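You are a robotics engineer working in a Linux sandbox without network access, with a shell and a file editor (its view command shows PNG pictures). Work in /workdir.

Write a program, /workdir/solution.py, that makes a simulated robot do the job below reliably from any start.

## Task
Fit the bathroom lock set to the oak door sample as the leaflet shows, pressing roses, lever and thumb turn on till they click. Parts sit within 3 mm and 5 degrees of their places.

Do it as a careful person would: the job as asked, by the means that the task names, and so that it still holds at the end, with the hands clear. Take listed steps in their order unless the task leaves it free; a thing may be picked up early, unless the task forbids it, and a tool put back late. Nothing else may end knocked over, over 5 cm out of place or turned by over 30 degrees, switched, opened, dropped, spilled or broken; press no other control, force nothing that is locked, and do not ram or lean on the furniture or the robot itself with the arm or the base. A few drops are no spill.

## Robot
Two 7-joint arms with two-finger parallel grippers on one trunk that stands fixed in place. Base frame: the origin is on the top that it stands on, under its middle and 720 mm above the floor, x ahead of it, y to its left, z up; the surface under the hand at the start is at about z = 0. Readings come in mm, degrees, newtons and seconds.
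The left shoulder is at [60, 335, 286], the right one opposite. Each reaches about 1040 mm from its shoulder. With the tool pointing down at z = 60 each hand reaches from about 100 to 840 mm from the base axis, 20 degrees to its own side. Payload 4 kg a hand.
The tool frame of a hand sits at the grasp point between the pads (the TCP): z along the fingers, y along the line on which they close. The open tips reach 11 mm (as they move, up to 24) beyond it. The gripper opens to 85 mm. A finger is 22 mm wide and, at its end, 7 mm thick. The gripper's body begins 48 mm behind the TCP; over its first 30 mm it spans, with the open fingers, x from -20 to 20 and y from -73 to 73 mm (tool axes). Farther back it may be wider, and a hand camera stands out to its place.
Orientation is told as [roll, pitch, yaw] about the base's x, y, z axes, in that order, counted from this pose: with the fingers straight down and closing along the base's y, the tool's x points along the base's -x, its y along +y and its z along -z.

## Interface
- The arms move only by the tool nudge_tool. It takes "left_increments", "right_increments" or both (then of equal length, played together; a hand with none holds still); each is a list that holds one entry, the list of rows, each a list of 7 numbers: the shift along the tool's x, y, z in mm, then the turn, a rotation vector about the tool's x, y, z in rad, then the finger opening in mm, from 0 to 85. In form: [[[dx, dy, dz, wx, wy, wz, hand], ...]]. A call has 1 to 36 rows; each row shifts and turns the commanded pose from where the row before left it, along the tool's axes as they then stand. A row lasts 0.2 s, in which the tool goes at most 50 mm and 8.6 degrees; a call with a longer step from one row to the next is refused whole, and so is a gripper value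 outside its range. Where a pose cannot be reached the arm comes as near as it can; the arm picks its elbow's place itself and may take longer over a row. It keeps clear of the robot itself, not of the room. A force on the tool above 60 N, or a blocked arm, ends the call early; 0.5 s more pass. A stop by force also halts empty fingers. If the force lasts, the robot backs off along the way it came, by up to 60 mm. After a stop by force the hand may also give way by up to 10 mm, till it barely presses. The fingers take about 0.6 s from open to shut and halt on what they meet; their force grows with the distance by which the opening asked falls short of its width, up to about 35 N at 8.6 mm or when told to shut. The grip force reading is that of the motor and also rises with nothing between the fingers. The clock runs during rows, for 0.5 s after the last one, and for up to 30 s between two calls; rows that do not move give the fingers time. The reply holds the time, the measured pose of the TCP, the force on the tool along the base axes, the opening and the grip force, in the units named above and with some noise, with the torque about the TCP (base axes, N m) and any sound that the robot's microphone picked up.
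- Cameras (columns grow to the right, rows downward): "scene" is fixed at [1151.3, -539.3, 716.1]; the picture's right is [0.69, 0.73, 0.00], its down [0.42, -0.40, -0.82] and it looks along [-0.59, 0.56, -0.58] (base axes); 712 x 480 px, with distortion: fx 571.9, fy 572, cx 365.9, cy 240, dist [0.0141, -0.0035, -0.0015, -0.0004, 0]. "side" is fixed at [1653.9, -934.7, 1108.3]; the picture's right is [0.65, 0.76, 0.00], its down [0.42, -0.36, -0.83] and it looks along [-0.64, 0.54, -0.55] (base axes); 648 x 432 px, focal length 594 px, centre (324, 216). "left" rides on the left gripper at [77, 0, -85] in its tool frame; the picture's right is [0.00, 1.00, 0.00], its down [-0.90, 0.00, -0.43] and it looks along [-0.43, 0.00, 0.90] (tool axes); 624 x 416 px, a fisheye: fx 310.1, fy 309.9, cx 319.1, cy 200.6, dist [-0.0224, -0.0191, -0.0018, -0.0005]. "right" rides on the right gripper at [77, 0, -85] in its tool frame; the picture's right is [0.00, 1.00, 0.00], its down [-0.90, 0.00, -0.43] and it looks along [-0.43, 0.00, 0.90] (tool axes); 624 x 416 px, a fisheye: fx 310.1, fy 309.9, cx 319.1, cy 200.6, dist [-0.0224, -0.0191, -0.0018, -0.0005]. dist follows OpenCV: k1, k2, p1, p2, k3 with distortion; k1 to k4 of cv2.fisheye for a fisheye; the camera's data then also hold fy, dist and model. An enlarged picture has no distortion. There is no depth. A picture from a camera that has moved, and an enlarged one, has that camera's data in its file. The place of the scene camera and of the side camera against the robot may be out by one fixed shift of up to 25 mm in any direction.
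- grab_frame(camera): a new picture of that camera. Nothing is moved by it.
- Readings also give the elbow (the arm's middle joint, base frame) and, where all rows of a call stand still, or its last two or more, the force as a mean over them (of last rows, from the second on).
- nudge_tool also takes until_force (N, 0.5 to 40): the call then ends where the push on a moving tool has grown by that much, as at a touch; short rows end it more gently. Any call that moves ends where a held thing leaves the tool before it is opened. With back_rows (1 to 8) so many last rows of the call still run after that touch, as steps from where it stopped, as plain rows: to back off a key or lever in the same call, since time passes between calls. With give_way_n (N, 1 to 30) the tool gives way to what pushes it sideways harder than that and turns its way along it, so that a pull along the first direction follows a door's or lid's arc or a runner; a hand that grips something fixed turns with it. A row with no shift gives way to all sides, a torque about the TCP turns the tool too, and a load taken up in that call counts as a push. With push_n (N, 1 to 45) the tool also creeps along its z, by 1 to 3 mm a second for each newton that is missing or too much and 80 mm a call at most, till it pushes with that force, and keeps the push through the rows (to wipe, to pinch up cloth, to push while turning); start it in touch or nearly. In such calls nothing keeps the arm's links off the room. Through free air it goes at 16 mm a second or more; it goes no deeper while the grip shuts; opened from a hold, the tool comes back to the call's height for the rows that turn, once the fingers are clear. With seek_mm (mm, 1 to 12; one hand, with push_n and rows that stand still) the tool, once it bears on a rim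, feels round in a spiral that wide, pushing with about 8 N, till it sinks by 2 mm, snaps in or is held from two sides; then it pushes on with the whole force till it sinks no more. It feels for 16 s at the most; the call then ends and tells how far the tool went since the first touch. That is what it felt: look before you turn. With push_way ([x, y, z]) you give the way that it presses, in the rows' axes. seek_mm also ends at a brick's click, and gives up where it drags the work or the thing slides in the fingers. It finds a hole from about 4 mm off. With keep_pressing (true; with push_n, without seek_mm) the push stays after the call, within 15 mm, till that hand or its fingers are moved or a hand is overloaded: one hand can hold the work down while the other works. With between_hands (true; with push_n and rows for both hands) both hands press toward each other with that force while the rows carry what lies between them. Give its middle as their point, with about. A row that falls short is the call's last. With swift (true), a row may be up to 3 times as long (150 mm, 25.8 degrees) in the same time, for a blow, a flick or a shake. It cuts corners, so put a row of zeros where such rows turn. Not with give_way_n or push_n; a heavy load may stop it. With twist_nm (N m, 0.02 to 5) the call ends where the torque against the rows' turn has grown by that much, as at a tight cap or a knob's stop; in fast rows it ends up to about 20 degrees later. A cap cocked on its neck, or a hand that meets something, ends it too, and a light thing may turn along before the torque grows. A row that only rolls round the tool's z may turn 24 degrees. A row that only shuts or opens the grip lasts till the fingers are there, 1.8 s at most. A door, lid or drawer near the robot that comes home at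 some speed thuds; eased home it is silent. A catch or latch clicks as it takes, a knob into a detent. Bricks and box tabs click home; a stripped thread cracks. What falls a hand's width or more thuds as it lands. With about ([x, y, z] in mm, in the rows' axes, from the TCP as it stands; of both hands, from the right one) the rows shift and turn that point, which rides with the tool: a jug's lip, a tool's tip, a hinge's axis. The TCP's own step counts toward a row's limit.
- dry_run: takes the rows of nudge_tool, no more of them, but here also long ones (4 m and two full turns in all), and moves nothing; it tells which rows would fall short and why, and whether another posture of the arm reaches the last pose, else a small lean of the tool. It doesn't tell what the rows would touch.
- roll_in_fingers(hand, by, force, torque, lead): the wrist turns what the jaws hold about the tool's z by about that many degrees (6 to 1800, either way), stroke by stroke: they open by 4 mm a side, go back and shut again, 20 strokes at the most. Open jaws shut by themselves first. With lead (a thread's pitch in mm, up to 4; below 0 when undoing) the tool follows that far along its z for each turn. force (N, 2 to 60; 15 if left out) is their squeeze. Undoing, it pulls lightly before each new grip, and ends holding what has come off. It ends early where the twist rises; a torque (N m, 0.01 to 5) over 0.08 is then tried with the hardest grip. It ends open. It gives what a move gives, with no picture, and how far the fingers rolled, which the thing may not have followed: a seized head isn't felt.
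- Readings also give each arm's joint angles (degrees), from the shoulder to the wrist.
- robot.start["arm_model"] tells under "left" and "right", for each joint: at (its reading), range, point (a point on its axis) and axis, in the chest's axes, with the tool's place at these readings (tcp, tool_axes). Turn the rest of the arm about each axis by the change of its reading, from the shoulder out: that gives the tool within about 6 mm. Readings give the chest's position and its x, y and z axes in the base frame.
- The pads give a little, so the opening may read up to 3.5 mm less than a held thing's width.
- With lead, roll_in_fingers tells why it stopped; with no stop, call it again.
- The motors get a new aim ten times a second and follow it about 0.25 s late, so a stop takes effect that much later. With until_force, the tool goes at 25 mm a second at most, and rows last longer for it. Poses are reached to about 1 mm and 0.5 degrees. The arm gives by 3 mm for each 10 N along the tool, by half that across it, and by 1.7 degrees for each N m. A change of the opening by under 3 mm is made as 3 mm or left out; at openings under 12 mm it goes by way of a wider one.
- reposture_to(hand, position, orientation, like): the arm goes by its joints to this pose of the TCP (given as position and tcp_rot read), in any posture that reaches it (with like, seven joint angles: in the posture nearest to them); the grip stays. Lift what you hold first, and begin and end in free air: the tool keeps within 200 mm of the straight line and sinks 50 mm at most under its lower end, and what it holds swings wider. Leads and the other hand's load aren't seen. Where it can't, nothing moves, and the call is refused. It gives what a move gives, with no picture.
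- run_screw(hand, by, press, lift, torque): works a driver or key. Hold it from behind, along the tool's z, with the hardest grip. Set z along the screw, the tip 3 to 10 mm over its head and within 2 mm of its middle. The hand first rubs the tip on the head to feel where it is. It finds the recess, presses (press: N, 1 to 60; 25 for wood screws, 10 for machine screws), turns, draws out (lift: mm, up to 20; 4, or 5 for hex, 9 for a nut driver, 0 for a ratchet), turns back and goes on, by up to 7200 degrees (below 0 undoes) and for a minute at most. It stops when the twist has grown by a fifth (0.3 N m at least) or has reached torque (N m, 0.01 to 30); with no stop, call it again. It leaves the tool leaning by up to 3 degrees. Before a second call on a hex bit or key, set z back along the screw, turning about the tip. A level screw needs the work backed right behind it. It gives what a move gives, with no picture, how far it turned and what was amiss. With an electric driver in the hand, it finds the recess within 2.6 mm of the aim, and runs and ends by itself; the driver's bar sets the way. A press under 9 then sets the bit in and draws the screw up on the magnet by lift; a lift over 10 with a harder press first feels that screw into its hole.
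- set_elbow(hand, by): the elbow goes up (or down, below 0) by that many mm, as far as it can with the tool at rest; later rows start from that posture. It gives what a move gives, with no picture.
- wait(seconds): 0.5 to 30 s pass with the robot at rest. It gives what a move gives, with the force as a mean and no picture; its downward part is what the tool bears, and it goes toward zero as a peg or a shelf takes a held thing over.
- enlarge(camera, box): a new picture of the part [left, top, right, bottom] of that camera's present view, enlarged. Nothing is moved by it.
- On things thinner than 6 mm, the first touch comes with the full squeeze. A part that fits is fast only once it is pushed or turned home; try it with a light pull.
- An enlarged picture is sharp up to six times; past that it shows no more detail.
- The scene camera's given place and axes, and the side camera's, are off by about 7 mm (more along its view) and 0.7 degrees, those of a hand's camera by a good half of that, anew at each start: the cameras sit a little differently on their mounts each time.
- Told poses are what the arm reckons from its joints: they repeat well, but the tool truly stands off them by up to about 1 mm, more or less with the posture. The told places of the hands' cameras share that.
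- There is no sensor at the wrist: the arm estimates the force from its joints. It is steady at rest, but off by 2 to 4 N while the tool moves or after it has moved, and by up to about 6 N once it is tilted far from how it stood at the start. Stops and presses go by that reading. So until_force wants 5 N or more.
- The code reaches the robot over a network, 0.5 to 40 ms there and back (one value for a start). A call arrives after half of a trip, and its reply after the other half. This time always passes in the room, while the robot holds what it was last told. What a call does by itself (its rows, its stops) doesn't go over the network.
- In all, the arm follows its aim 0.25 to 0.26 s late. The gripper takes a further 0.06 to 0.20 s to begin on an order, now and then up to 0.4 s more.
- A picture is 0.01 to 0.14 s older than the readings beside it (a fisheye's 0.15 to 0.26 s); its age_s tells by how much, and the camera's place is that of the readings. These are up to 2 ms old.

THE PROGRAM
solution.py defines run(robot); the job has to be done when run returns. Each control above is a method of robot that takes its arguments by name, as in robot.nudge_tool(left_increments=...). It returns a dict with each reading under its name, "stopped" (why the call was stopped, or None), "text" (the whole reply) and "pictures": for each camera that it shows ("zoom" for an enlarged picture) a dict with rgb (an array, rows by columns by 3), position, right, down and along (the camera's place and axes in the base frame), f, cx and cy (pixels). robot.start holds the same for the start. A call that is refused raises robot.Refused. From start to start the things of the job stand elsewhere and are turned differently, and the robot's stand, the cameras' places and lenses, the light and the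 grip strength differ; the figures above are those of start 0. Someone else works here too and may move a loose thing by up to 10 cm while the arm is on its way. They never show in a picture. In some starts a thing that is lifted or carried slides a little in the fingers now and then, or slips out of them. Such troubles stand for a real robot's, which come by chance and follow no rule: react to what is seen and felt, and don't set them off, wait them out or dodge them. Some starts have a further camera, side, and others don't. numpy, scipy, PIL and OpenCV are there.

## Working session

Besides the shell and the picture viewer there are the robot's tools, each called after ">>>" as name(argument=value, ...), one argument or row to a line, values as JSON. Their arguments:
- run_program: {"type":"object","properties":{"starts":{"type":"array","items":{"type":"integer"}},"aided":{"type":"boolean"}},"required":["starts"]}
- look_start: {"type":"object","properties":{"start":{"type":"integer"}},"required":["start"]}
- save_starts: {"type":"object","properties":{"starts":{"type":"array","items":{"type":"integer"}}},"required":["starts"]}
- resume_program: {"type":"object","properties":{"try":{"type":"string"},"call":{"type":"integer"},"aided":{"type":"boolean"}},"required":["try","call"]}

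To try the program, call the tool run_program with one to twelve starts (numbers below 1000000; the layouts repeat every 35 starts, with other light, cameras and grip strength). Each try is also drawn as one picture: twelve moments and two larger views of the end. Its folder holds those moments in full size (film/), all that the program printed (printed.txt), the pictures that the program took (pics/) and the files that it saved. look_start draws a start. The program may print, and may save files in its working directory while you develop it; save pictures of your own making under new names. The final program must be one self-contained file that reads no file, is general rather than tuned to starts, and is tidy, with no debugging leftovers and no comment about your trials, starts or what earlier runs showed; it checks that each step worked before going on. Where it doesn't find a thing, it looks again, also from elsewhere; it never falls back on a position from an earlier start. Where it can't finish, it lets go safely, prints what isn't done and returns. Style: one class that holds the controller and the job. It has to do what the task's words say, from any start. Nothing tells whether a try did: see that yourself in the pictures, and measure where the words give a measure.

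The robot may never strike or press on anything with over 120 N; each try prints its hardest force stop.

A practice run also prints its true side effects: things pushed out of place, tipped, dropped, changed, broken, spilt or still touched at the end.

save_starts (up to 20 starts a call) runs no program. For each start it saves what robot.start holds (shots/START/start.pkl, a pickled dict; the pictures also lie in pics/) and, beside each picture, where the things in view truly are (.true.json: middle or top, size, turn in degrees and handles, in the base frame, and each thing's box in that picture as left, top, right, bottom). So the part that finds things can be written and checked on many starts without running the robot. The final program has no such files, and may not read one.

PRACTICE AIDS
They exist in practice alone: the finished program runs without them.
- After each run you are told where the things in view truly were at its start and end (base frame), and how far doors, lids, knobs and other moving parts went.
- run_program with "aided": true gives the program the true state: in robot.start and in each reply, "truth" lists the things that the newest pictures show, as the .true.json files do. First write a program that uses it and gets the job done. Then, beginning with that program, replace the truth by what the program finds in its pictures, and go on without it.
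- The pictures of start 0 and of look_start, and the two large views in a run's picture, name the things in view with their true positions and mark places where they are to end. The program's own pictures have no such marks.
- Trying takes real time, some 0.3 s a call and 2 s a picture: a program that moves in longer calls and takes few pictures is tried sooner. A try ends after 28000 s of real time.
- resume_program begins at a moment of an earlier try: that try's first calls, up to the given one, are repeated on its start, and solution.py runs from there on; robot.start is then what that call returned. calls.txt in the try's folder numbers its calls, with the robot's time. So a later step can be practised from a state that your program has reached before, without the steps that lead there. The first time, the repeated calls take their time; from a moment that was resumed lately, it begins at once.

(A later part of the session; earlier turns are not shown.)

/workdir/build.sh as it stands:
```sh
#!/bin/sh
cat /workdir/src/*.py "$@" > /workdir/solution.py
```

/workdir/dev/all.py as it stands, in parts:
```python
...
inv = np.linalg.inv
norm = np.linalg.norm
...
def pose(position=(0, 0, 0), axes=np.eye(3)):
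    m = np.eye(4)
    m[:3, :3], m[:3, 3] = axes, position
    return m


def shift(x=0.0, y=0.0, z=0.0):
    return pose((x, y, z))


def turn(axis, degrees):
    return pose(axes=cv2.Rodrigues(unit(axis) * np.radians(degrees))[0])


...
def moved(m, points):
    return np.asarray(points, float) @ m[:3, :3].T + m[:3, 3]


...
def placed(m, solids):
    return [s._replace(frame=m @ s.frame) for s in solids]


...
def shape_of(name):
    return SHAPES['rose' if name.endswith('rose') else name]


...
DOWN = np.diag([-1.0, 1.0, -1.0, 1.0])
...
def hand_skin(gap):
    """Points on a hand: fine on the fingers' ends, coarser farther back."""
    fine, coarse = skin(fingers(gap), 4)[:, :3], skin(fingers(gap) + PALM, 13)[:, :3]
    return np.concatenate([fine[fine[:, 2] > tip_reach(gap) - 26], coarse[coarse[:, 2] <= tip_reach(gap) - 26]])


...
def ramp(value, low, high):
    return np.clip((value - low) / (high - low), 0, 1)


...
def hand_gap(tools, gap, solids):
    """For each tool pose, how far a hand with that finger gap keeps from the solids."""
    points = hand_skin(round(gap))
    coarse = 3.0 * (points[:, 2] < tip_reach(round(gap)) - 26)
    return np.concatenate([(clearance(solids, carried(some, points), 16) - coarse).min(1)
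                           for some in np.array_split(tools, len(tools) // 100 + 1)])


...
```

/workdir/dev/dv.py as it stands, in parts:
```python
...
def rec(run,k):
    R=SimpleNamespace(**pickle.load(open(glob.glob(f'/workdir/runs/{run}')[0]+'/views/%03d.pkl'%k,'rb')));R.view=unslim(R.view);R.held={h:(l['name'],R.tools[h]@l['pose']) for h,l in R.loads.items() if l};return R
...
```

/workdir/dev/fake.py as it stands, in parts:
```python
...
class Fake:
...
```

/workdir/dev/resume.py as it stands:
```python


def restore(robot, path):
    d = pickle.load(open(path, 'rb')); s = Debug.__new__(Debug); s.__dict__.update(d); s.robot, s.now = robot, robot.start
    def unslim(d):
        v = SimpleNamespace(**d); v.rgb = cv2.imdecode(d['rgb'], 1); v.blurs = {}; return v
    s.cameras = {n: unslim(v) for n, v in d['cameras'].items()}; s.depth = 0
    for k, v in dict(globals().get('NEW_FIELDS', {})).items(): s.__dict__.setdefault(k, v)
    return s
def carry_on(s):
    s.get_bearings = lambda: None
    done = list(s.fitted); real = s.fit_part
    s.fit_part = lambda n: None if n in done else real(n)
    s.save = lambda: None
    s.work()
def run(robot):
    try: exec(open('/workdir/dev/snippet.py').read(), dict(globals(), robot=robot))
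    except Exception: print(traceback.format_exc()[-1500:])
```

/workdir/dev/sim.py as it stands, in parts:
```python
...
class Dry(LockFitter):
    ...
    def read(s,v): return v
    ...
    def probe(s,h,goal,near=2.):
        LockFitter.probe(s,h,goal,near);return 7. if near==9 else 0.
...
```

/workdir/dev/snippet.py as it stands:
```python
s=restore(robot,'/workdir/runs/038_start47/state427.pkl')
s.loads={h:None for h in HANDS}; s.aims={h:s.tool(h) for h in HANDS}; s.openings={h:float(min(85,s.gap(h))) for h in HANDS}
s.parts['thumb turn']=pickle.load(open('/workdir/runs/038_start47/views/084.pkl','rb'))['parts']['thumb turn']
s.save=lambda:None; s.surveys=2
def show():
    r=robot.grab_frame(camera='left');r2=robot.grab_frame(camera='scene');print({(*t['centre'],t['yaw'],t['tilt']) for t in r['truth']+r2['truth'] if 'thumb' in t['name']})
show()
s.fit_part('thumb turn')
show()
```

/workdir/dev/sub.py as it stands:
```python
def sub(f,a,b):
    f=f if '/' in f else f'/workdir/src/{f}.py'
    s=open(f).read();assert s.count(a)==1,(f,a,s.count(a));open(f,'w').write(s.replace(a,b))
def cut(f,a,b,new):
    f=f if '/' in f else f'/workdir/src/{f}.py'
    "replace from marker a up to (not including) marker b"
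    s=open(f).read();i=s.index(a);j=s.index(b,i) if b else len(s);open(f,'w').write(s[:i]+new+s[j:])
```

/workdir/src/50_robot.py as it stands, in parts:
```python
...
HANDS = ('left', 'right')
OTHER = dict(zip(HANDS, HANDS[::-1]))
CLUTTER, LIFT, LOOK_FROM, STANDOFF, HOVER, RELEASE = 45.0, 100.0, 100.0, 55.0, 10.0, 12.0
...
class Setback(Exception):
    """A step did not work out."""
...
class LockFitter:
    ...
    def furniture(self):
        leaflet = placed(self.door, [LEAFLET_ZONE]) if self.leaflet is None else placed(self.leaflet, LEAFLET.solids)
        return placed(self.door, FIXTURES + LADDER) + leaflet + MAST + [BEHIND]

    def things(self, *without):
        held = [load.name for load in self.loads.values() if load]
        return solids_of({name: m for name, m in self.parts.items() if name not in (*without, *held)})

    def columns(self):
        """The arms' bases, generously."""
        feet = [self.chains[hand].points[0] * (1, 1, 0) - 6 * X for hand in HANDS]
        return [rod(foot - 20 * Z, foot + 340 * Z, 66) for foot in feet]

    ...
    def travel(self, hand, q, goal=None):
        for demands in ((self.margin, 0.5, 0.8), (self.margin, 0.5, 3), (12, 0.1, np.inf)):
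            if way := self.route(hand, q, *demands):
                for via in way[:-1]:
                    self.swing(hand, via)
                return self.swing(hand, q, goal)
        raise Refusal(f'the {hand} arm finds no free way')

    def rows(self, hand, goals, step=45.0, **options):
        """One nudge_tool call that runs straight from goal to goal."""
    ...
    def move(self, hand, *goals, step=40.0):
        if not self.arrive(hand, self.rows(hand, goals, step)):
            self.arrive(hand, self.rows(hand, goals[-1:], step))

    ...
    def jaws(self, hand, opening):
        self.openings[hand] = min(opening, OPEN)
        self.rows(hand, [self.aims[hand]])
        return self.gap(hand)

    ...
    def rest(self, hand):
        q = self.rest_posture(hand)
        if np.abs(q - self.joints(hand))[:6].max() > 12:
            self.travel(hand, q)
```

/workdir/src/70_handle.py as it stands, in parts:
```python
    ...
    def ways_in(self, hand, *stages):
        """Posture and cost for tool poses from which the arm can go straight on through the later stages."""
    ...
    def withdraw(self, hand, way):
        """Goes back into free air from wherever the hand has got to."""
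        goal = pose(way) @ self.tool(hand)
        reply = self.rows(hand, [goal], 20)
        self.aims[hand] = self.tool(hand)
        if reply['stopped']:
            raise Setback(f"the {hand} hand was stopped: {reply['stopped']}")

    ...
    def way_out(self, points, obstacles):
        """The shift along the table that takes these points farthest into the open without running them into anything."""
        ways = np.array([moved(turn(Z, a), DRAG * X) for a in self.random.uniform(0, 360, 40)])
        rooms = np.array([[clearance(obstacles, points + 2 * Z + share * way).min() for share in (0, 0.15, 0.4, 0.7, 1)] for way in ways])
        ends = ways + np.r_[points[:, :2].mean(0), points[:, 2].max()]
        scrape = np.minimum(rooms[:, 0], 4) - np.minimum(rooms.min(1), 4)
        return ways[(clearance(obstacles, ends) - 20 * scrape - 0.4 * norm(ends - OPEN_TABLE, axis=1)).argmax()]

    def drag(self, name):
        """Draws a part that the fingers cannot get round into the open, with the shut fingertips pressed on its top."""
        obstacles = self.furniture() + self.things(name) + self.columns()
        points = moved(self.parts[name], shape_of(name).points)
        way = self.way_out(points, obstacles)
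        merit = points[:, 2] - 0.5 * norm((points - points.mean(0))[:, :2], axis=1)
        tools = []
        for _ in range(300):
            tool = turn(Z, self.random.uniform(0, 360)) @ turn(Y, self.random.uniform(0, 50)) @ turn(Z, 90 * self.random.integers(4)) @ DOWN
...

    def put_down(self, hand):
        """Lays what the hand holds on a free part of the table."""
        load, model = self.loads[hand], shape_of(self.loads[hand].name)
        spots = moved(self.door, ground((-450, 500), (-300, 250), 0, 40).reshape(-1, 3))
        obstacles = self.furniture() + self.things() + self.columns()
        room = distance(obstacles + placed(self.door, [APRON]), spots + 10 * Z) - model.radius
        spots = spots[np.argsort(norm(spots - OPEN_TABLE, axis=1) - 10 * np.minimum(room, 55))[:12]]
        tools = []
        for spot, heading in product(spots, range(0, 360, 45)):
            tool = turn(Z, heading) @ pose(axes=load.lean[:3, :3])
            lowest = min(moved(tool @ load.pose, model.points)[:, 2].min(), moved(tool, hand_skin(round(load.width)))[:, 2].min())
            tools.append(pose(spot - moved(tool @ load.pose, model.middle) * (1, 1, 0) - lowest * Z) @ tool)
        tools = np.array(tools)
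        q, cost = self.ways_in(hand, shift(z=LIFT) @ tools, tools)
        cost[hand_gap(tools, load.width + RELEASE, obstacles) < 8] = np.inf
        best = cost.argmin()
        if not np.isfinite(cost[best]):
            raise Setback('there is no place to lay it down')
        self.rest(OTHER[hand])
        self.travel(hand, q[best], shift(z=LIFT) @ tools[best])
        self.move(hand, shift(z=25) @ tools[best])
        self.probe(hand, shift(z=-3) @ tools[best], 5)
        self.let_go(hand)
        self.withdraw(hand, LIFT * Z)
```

```bash
cd /workdir; export OMP_NUM_THREADS=1 OPENBLAS_NUM_THREADS=1; head -5 runs/039_start47/log.txt | cut -c1-150; sed -n 1,60p dev/sim.py | cut -c1-220
```

```text
 957 c433  locate thumb turn v74-75 sc0.72  err [0.3 0.1 1. ] tilt 112/112 yaw -0
 957 c433  plan_pick thumb turn  None
 957 c433  !! drag thumb turn the fingers cannot get at the thumb turn
 977 c440  locate thumb turn v76-77 sc0.75  err [0.4 0.4 1. ] tilt 112/112 yaw 1
 977 c440  plan_pick thumb turn  None
exec(open('/workdir/dev/dv.py').read());exec(open('dev/fake.py').read())
import traceback
real_fit_pose,real_fit=fit_pose,fit
def fit_pose(model,views,guess,*a,**k): return guess,.5
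def fit(model,views,place,spread,*a,**k):
    if len(spread)==1:
        g=place(np.zeros(1),views[0]);fit.n=getattr(fit,'n',0)+1
        return np.zeros(1),(.6 if fit.n%36==fit.pick else .1)
    return np.zeros(len(spread)),.5
def onto_lugs(views,rose): return rose@turn(Z,40),.5
class Dry(LockFitter):
    def photo(s,c,p,r): 
        s.call('wait',seconds=.5);return SimpleNamespace(screens=[],camera=s.camera_pose(c),slack=1)
    def read(s,v): return v
    def anchored(s,v,p): return v
    def face(s,h,p,d,l,**k):
        LockFitter.face(s,h,p,d,l,**k)
        if 'along' in k: LOG.append('w%.1f'%abs(unit(p-s.camera_pose(h)[:3,3])@k['along']))
    def get_bearings(s): s.margin=22
    def check_load(s,h,views=None): pass
    def locate(s,n):
        s.parts[n]=bedded(shape_of(n),s.parts[n],s.furniture()+[TABLE])
        s.close_views(moved(s.parts[n],shape_of(n).middle),60,[n])
    def holds(s,h,w): return True
    def grip(s,h,n,part,g):
        LockFitter.grip(s,h,n,part,g);s.robot.r[h+'_finger_gap']=g.width;s.now=s.robot.r;s.openings[h]=g.width
    def press(s,h,goal,way,forces):
        if not s.loads[h] or not s.loads[h].name.endswith('rose'): s.sounds.append('snap')
    def probe(s,h,goal,near=2.):
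        LockFitter.probe(s,h,goal,near);return 7. if near==9 else 0.
    def short_of(s,h,goal,way): return max(0.,LockFitter.short_of(s,h,goal,way))
    def swing(s,h,q,goal=None):
        if s.loads[h]:
            T=forward(s.chains[h],np.linspace(s.joints(h),q,11))[0];LOG.append('<%.1f>'%s.peril(h,T).max())
        LockFitter.swing(s,h,q,goal)
    def survey(s): raise Setback('survey')
    def recover(s,n):
        raise Setback('stop')
def wrap(n):
    f=getattr(Dry,n)
    def g(s,*a,**k):
        t=time.time();t0=s.now['t']
        try: r=f(s,*a,**k)
        except Setback as e: LOG.append('%s!(%s)'%(n,e));raise
        if n=='plan_pick': LOG.append('| %s:'%a[0][:7]+('NONE' if r is None else ' %s c%.1f/%.1f lean%.0f'%(r.hand[0],r.cost,getattr(r,'total',0),np.degrees(np.arccos(-r.tool[2,2]))))+' %.0fs'%(time.time()-t))
        elif n in('insert','find_lugs'): pass
        elif n!='pick': LOG.append('%s[%.0f,%.0fs]'%(n,s.now['t']-t0,time.time()-t))
        return r
    setattr(Dry,n,g)
for n in('plan_pick','pick','hand_over','find_lugs','put_down','insert','clear_away','push'): wrap(n)
def layout(st):
    door,leaflet,P=pickle.load(open(f'dev/lay{st}.pkl','rb'));return door,leaflet,P
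if __name__=='__main__':
  for st in map(int,sys.argv[1:]):
    s=Dry(Fake(st));s.door,s.leaflet,s.parts=layout(st);LOG=[];t=time.time();fit.pick=1+st*7%35;fit.n=0
    try: s.work()
    except Exception: traceback.print_exc()
    print(st,'T=%.0f cpu=%.0f'%(s.now['t'],time.time()-t),' '.join(LOG),flush=True)
```

```bash
cd /workdir; export OMP_NUM_THREADS=1 OPENBLAS_NUM_THREADS=1; cat > dev/t44.py <<'E'
__name__='x';exec(open('/workdir/dev/sim.py').read())
R=rec('039_start47',76);s=Dry(Fake(12));s.door,s.leaflet,s.parts,s.fitted=R.door,R.leaflet,dict(R.parts),list(R.fitted);s.margin=22;name='thumb turn'
obstacles = s.furniture() + s.things(name) + s.columns()
points = moved(s.parts[name], shape_of(name).points);print(moved(inv(s.door),points).min(0),moved(inv(s.door),points).max(0))
way=s.way_out(points,obstacles);print(way)
merit = points[:, 2] - 0.5 * norm((points - points.mean(0))[:, :2], axis=1)
print(moved(inv(s.door),points[np.argsort(-merit)[:10]]))
for lean in (0,20,40,50,60,70):
  for spin in (0,90,180,270):
    tool=turn(X,lean)@turn(Z,spin)@DOWN;tips=moved(tool,hand_skin(0));top=points[merit.argmax()]
    tool=pose(top - tips[tips[:, 2] < tips[:, 2].min() + 1].mean(0)) @ tool;T=tool[None]
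    print(lean,spin,hand_gap(np.array([shift(z=z)@tool for z in (30,-2)]+[tool@shift(z=-30)]),0,obstacles),[s.ways_in(h,shift(z=LIFT)@T,T,pose(way)@T)[1] for h in HANDS])
E
python3 dev/t44.py
```

```text
[-22.28 -36.23  -0.29] [16.79  2.03 25.91]
[ -6.42 -49.59   0.  ]
[[  1.   -12.8   23.96]
 [  3.01 -11.48  24.94]
 [  5.02 -10.16  25.91]
 [  4.63 -13.71  24.63]
 [  1.6   -9.11  24.62]
 [  6.64 -12.39  25.6 ]
 [  3.62  -7.79  25.6 ]
 [ -1.02 -14.13  22.99]
 [  2.61 -15.04  23.65]
 [ -0.41 -10.44  23.65]]
0 0 [-1.19 -6.59 -1.19] [array([0.36]), array([0.26])]
0 90 [ 1.81 -9.21  1.81] [array([0.65]), array([1.79])]
0 180 [-1.19 -6.59 -1.19] [array([1.26]), array([1.19])]
0 270 [ 1.81 -9.21  1.81] [array([1.85]), array([0.59])]
20 0 [-1.29 -5.36  4.93] [array([0.42]), array([0.61])]
20 90 [-4.5  -7.51  2.4 ] [array([0.75]), array([1.61])]
20 180 [-1.29 -5.36  4.93] [array([1.35]), array([1.])]
20 270 [-4.5  -7.51  2.4 ] [array([1.96]), array([0.44])]
40 0 [-2.58 -3.9  13.  ] [array([1.28]), array([0.8])]
40 90 [-0.24 -4.06 13.  ] [array([1.59]), array([1.34])]
40 180 [-2.58 -3.9  13.  ] [array([2.08]), array([0.74])]
40 270 [-0.24 -4.06 13.  ] [array([2.74]), array([0.56])]
50 0 [-2.29 -5.64 13.  ] [array([4.55]), array([0.8])]
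50 90 [ 2.27 -1.35 13.  ] [array([inf]), array([1.02])]
50 180 [-2.29 -5.64 13.  ] [array([5.3]), array([0.62])]
50 270 [ 2.27 -1.35 13.  ] [array([inf]), array([0.94])]
60 0 [-10.94 -24.51 -21.12] [array([2.49]), array([0.82])]
60 90 [ -5.59 -19.63  -8.35] [array([1.72]), array([1.26])]
60 180 [-10.94 -24.51 -21.12] [array([3.24]), array([0.72])]
60 270 [ 5.31  1.8  13.  ] [array([inf]), array([2.01])]
70 0 [ -6.67 -22.56 -12.67] [array([inf]), array([0.89])]
70 90 [ -1.51 -11.89   3.26] [array([4.14]), array([1.9])]
70 180 [ -6.67 -22.56 -12.67] [array([inf]), array([0.76])]
70 270 [ -7.39 -24.85 -24.95] [array([5.73]), array([1.09])]
```

```bash
cd /workdir; export OMP_NUM_THREADS=1 OPENBLAS_NUM_THREADS=1; python3 - <<'E'
exec(open('/workdir/dev/sub.py').read())
cut('70_handle','    def drag(self, name):','    def put_down(self, hand):','''    def plan_drag(self, name):
        """Hand, posture, tool pose and shift with which shut fingertips on the part's top can draw it into the open."""
        model, part = shape_of(name), self.parts[name]
        obstacles, points = self.furniture() + self.things(name) + self.columns(), moved(part, model.points)
        way, tools, costs = self.way_out(points, obstacles), [], []
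        tops = points[model.normals @ part[2, :3] > 0.7]
        off_centre = norm((tops - points.mean(0))[:, :2], axis=1)
        odds = np.exp(-off_centre / 15)
        for k in self.random.choice(len(tops), 1500, p=odds / odds.sum()):
            heading, lean, spin = self.random.uniform(0, 360), self.random.uniform(0, 60), 90 * self.random.integers(4)
            tool = turn(Z, heading) @ turn(Y, lean) @ turn(Z, spin) @ DOWN
            tips = moved(tool, hand_skin(0))
            tools.append(pose(tops[k] - tips[tips[:, 2] < tips[:, 2].min() + 1].mean(0)) @ tool)
            costs.append(lean / 25 + off_centre[k] / 5)
        tools, costs = np.array(tools), np.array(costs)
        for step, back in ((-2 * Z, 0), (6 * Z, 0), (6 * Z, 30), (0.4 * way, 0), (way, 0), (way, 40)):
            room = hand_gap(pose(step) @ tools @ shift(z=-back), 0, obstacles)
            tools, costs = tools[room > 1], (costs + ramp(room, 6, 1))[room > 1]
        costs[hand_gap(tools, 0, placed(part, model.solids)) < -1.5] = np.inf
        tools, costs = tools[np.argsort(costs)[:120]], np.sort(costs)[:120]
        stages = shift(z=6) @ tools @ shift(z=-LOOK_FROM), tools, pose(way) @ tools
        plans = [(cost + costs[k], hand, q, tools[k], way) for hand in HANDS
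                 for k, (q, cost) in enumerate(zip(*self.ways_in(hand, *stages))) if np.isfinite(cost + costs[k])]
        if not plans:
            raise Setback(f'the fingers cannot get at the {name}')
        return min(plans, key=rating)[1:]

    def drag(self, name):
        """Gets a part out of a place in which the fingers cannot get round it."""
        hand, q, tool, way = self.plan_drag(name)
        self.rest(OTHER[hand])
        self.travel(hand, q, shift(z=6) @ tool @ shift(z=-LOOK_FROM))
        self.jaws(hand, 0)
        try:
            self.move(hand, shift(z=6) @ tool @ shift(z=-35))
            if self.probe(hand, shift(z=6) @ tool) > 3:
                raise Setback(f'the fingers met something before the {name}')
            self.probe(hand, shift(z=-5) @ tool, 9)
            self.rows(hand, [pose(way) @ self.aims[hand]], 4, push_n=8, push_way=(-tool[2, :3]).tolist())
        finally:
            self.withdraw(hand, 6 * Z - LOOK_FROM * tool[:3, 2])
        self.parts[name] = pose(0.7 * way) @ self.parts[name]

''')
E
cat > dev/t44.py <<'E'
__name__='x';exec(open('/workdir/dev/sim.py').read())
for run,k in (('039_start47',76),('038_start47',84)):
  R=rec(run,k);s=Dry(Fake(12));s.door,s.leaflet,s.parts,s.fitted=R.door,R.leaflet,dict(R.parts),list(R.fitted);s.margin=22;name='thumb turn'
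  for _ in range(2):
    t=time.time();h,q,tool,way=s.plan_drag(name);print(h,moved(inv(s.door)@tool,24*Z),tool[:3,2],way,time.time()-t)
E
python3 dev/t44.py; ./build.sh dev/debug.py dev/resume.py
```

```text
right [  2.64 -12.55  31.13] [ 0.05  0.84 -0.54] [ -6.42 -49.59   0.  ] 1.3393456935882568
left [  0.64 -13.19  24.6 ] [ 0.03  0.49 -0.87] [ -4.88 -49.76   0.  ] 1.3456223011016846
left [  3.42 -17.92  25.81] [ 0.11  0.51 -0.85] [ -6.37 -49.59   0.  ] 1.5800988674163818
right [ -1.2  -16.61  25.37] [ 0.03  0.48 -0.88] [ -4.88 -49.76   0.  ] 1.6295528411865234
```

>>> resume_program(
  try="038_start47",
  call=462,
  aided=true,
)

```text
start 47: the program ran to its end; ended at 1708 s after 399 calls; force stops 0; side effects: none; picture: runs/040_start47/film.png
truly, at the start (base frame, mm): tubular latch middle [326.0, -121.0, 11.0], turned 23.0 degrees; thick spindle middle [155.0, 115.0, 46.0], turned 0.0 degrees; tubular bolt middle [487.0, -42.0, 10.0], turned -155.0 degrees; thin spindle middle [155.0, 50.0, 42.0], turned 0.0 degrees; door rose middle [789.0, -28.0, 9.0], turned 120.0 degrees; door rose middle [579.0, -21.0, 9.0], turned 108.0 degrees; lever handle middle [688.0, 116.0, 24.0], turned -160.0 degrees; thumb turn middle [417.0, -5.0, 10.0], turned 30.0 degrees
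truly, at the end (base frame, mm): tubular latch middle [435.0, 81.0, 44.0], turned 0.0 degrees; tubular bolt middle [520.0, 85.0, 44.0], turned 0.0 degrees; thin spindle middle [520.0, 107.0, 48.0], turned 90.0 degrees; door rose middle [435.0, 107.0, 66.0], turned -180.0 degrees; door rose middle [520.0, 107.0, 66.0], turned 0.0 degrees; lever handle middle [436.0, 159.0, 95.0], turned -1.0 degrees; thumb turn middle [520.0, 107.0, 87.0], turned 180.0 degrees; lock set leaflet middle [828.0, 301.0, 133.0], turned 0.0 degrees
{(479.0, 36.0, 10.0, 33.0, 112)}
thumb turn: it is no longer where it was
thumb turn: it is no longer where it was
thumb turn: it is no longer where it was
thumb turn: it is no longer where it was
thumb turn: it is no longer where it was
thumb turn: it is no longer where it was
thumb turn: it is no longer where it was
{(520.0, 107.0, 87.0, 180.0, 0)}
```

```bash
cd /workdir; grep -v 'REFUSED\|check_load\|slide_in' runs/040_start47/log.txt | cut -c1-150 | head -70
```

```text
 957 c433  locate thumb turn v74-75 sc0.71  err [0.4 0.1 1. ] tilt 112/112 yaw 0
 957 c433  plan_pick thumb turn  None
 982 c441  drag thumb turn  
 994 c448  locate thumb turn v76-77 sc0.50  err [ 0.7  0.2 -0. ] tilt 112/112 yaw -49
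 994 c448  plan_pick thumb turn  None
1013 c454   feel right  7N short [-0.5  0.2 -5.4] F [-2.3 -1.6 -1.2]
1018 c456  drag thumb turn  
1030 c463  !! locate thumb turn it is no longer where it was
1060 c483  survey  v80-85 thumb t[-16. -12.  10.] ERR 0
1077 c490  locate thumb turn v86-87 sc0.66  err [0.  0.2 1. ] tilt 112/112 yaw 1
1077 c490  plan_pick thumb turn  None
1093 c495   feel left  7N short [-0.5  1.1 -4.5] F [-0.1  1.   0.7]
1098 c497  drag thumb turn  
1105 c503  !! locate thumb turn it is no longer where it was
1136 c523  survey  v90-95 thumb t[-24. -15.  22.] ERR 14
1152 c530  !! locate thumb turn it is no longer where it was
1221 c569  survey  v98-109 thumb t[-19. -10.  10.] ERR 1
1230 c575  locate thumb turn v110-111 sc0.66  err [-0.   0.2  1. ] tilt 112/112 yaw 1
1230 c575  plan_pick thumb turn  None
1246 c580   feel left  7N short [-0.1  0.9 -4.7] F [ 0.6  0.1 -1. ]
1251 c582  drag thumb turn  
1258 c588  !! locate thumb turn it is no longer where it was
1289 c608  survey  v114-119 thumb t[-18. -12.  15.] ERR 6
1306 c615  locate thumb turn v120-121 sc0.54  err [0.1 0.7 1. ] tilt 112/112 yaw 0
1306 c615  plan_pick thumb turn  None
1322 c620   feel left  7N short [-0.2  0.  -4.9] F [0.9 0.  0.4]
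1327 c622  drag thumb turn  
1334 c628  !! locate thumb turn it is no longer where it was
1394 c661  survey  v124-133 thumb t[-22.  -7.  10.] ERR 1
1403 c667  locate thumb turn v134-135 sc0.68  err [0.3 0.1 1. ] tilt 112/112 yaw 0
1403 c667  plan_pick thumb turn  None
1429 c675  drag thumb turn  
1442 c682  !! locate thumb turn it is no longer where it was
1472 c702  survey  v138-143 thumb t[-24.  -9.  14.] ERR 4
1487 c709  locate thumb turn v144-145 sc0.63  err [-0.2  1.2  0.5] tilt 95/95 yaw -1
1487 c709  plan_pick thumb turn  None
1512 c716   feel right  7N short [-0.9  0.7 -5. ] F [-1.5 -2.  -1. ]
1517 c718  drag thumb turn  
1536 c728  !! locate thumb turn it is no longer where it was
1566 c748  survey  v148-153 thumb t[-23.  -7.  13.] ERR 3
1582 c755  locate thumb turn v154-155 sc0.60  err [-0.3  0.8  0.9] tilt 93/93 yaw -0
1582 c755  plan_pick thumb turn  right cost 8.3 lean 33 w32 open 50 fits False
1602 c763   grip right thumb turn  gap 32.6
1604 c764  pick thumb turn v156-156 m0.65
1608 c767   feel right  7N short [ -0.2  -0.2 -21.3] F [-2.7 -2.2 -0.4]
1609 c768   feel right  7N short [ -0.3  -0.1 -21.3] F [-1.6 -2.2 -0.7]
1612 c770  put_down right  
1619 c776  locate thumb turn v157-158 sc0.58  err [-0.4  0.4  0. ] tilt 90/90 yaw -0
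1619 c776  plan_pick thumb turn  right cost 2.1 lean 21 w23 open 41 fits False
1636 c783   grip right thumb turn  gap 22.7
1638 c784  pick thumb turn v159-159 m0.35
1661 c795   grip left thumb turn  gap 9.3
1664 c797  hand_over right v160-161 
1695 c812   align left thumb turn v162-165 
1695 c812   spindle_top thin spindle  [ 0.3  0.5 72. ]
1699 c816    feel left  7N short [-0.2 -0.3 -6. ] F [-1.   1.6 -0.3]
1700 c817    feel left  7N short [-0.1 -0.2 -6. ] F [-0.8  1.  -0.4]
1706 c818       > nudge_tool snap |  row 3 (left hand): it sank and bears again, or is held from two sides
1706 c818    seek left   went [ 1.2 -0.6 -4.9] F [-1.2  1.4 -0.2]
1708 c821  insert left v162-165 
1708 c821 fit_part thumb turn v74-165 
```

```bash
cd /workdir && wc -l src/*.py && cat build.sh && ls runs | tail -30
```

```text
   246 src/10_geom.py
   174 src/20_models.py
   110 src/25_kin.py
   141 src/30_vision.py
    81 src/35_find.py
   284 src/40_parts.py
   130 src/45_grasps.py
   283 src/50_robot.py
   102 src/60_look.py
   134 src/65_parts.py
   336 src/70_handle.py
   304 src/80_job.py
  2325 total
#!/bin/sh
cat /workdir/src/*.py "$@" > /workdir/solution.py
033_start12
034_start5
035_start12
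036_start12
037_start35
037_start37
037_start39
037_start41
037_start42
037_start43
037_start45
037_start46
037_start53
037_start56
037_start58
037_start60
038_start36
038_start38
038_start40
038_start44
038_start47
038_start48
038_start49
038_start50
038_start51
038_start52
038_start54
038_start55
039_start47
040_start47
```

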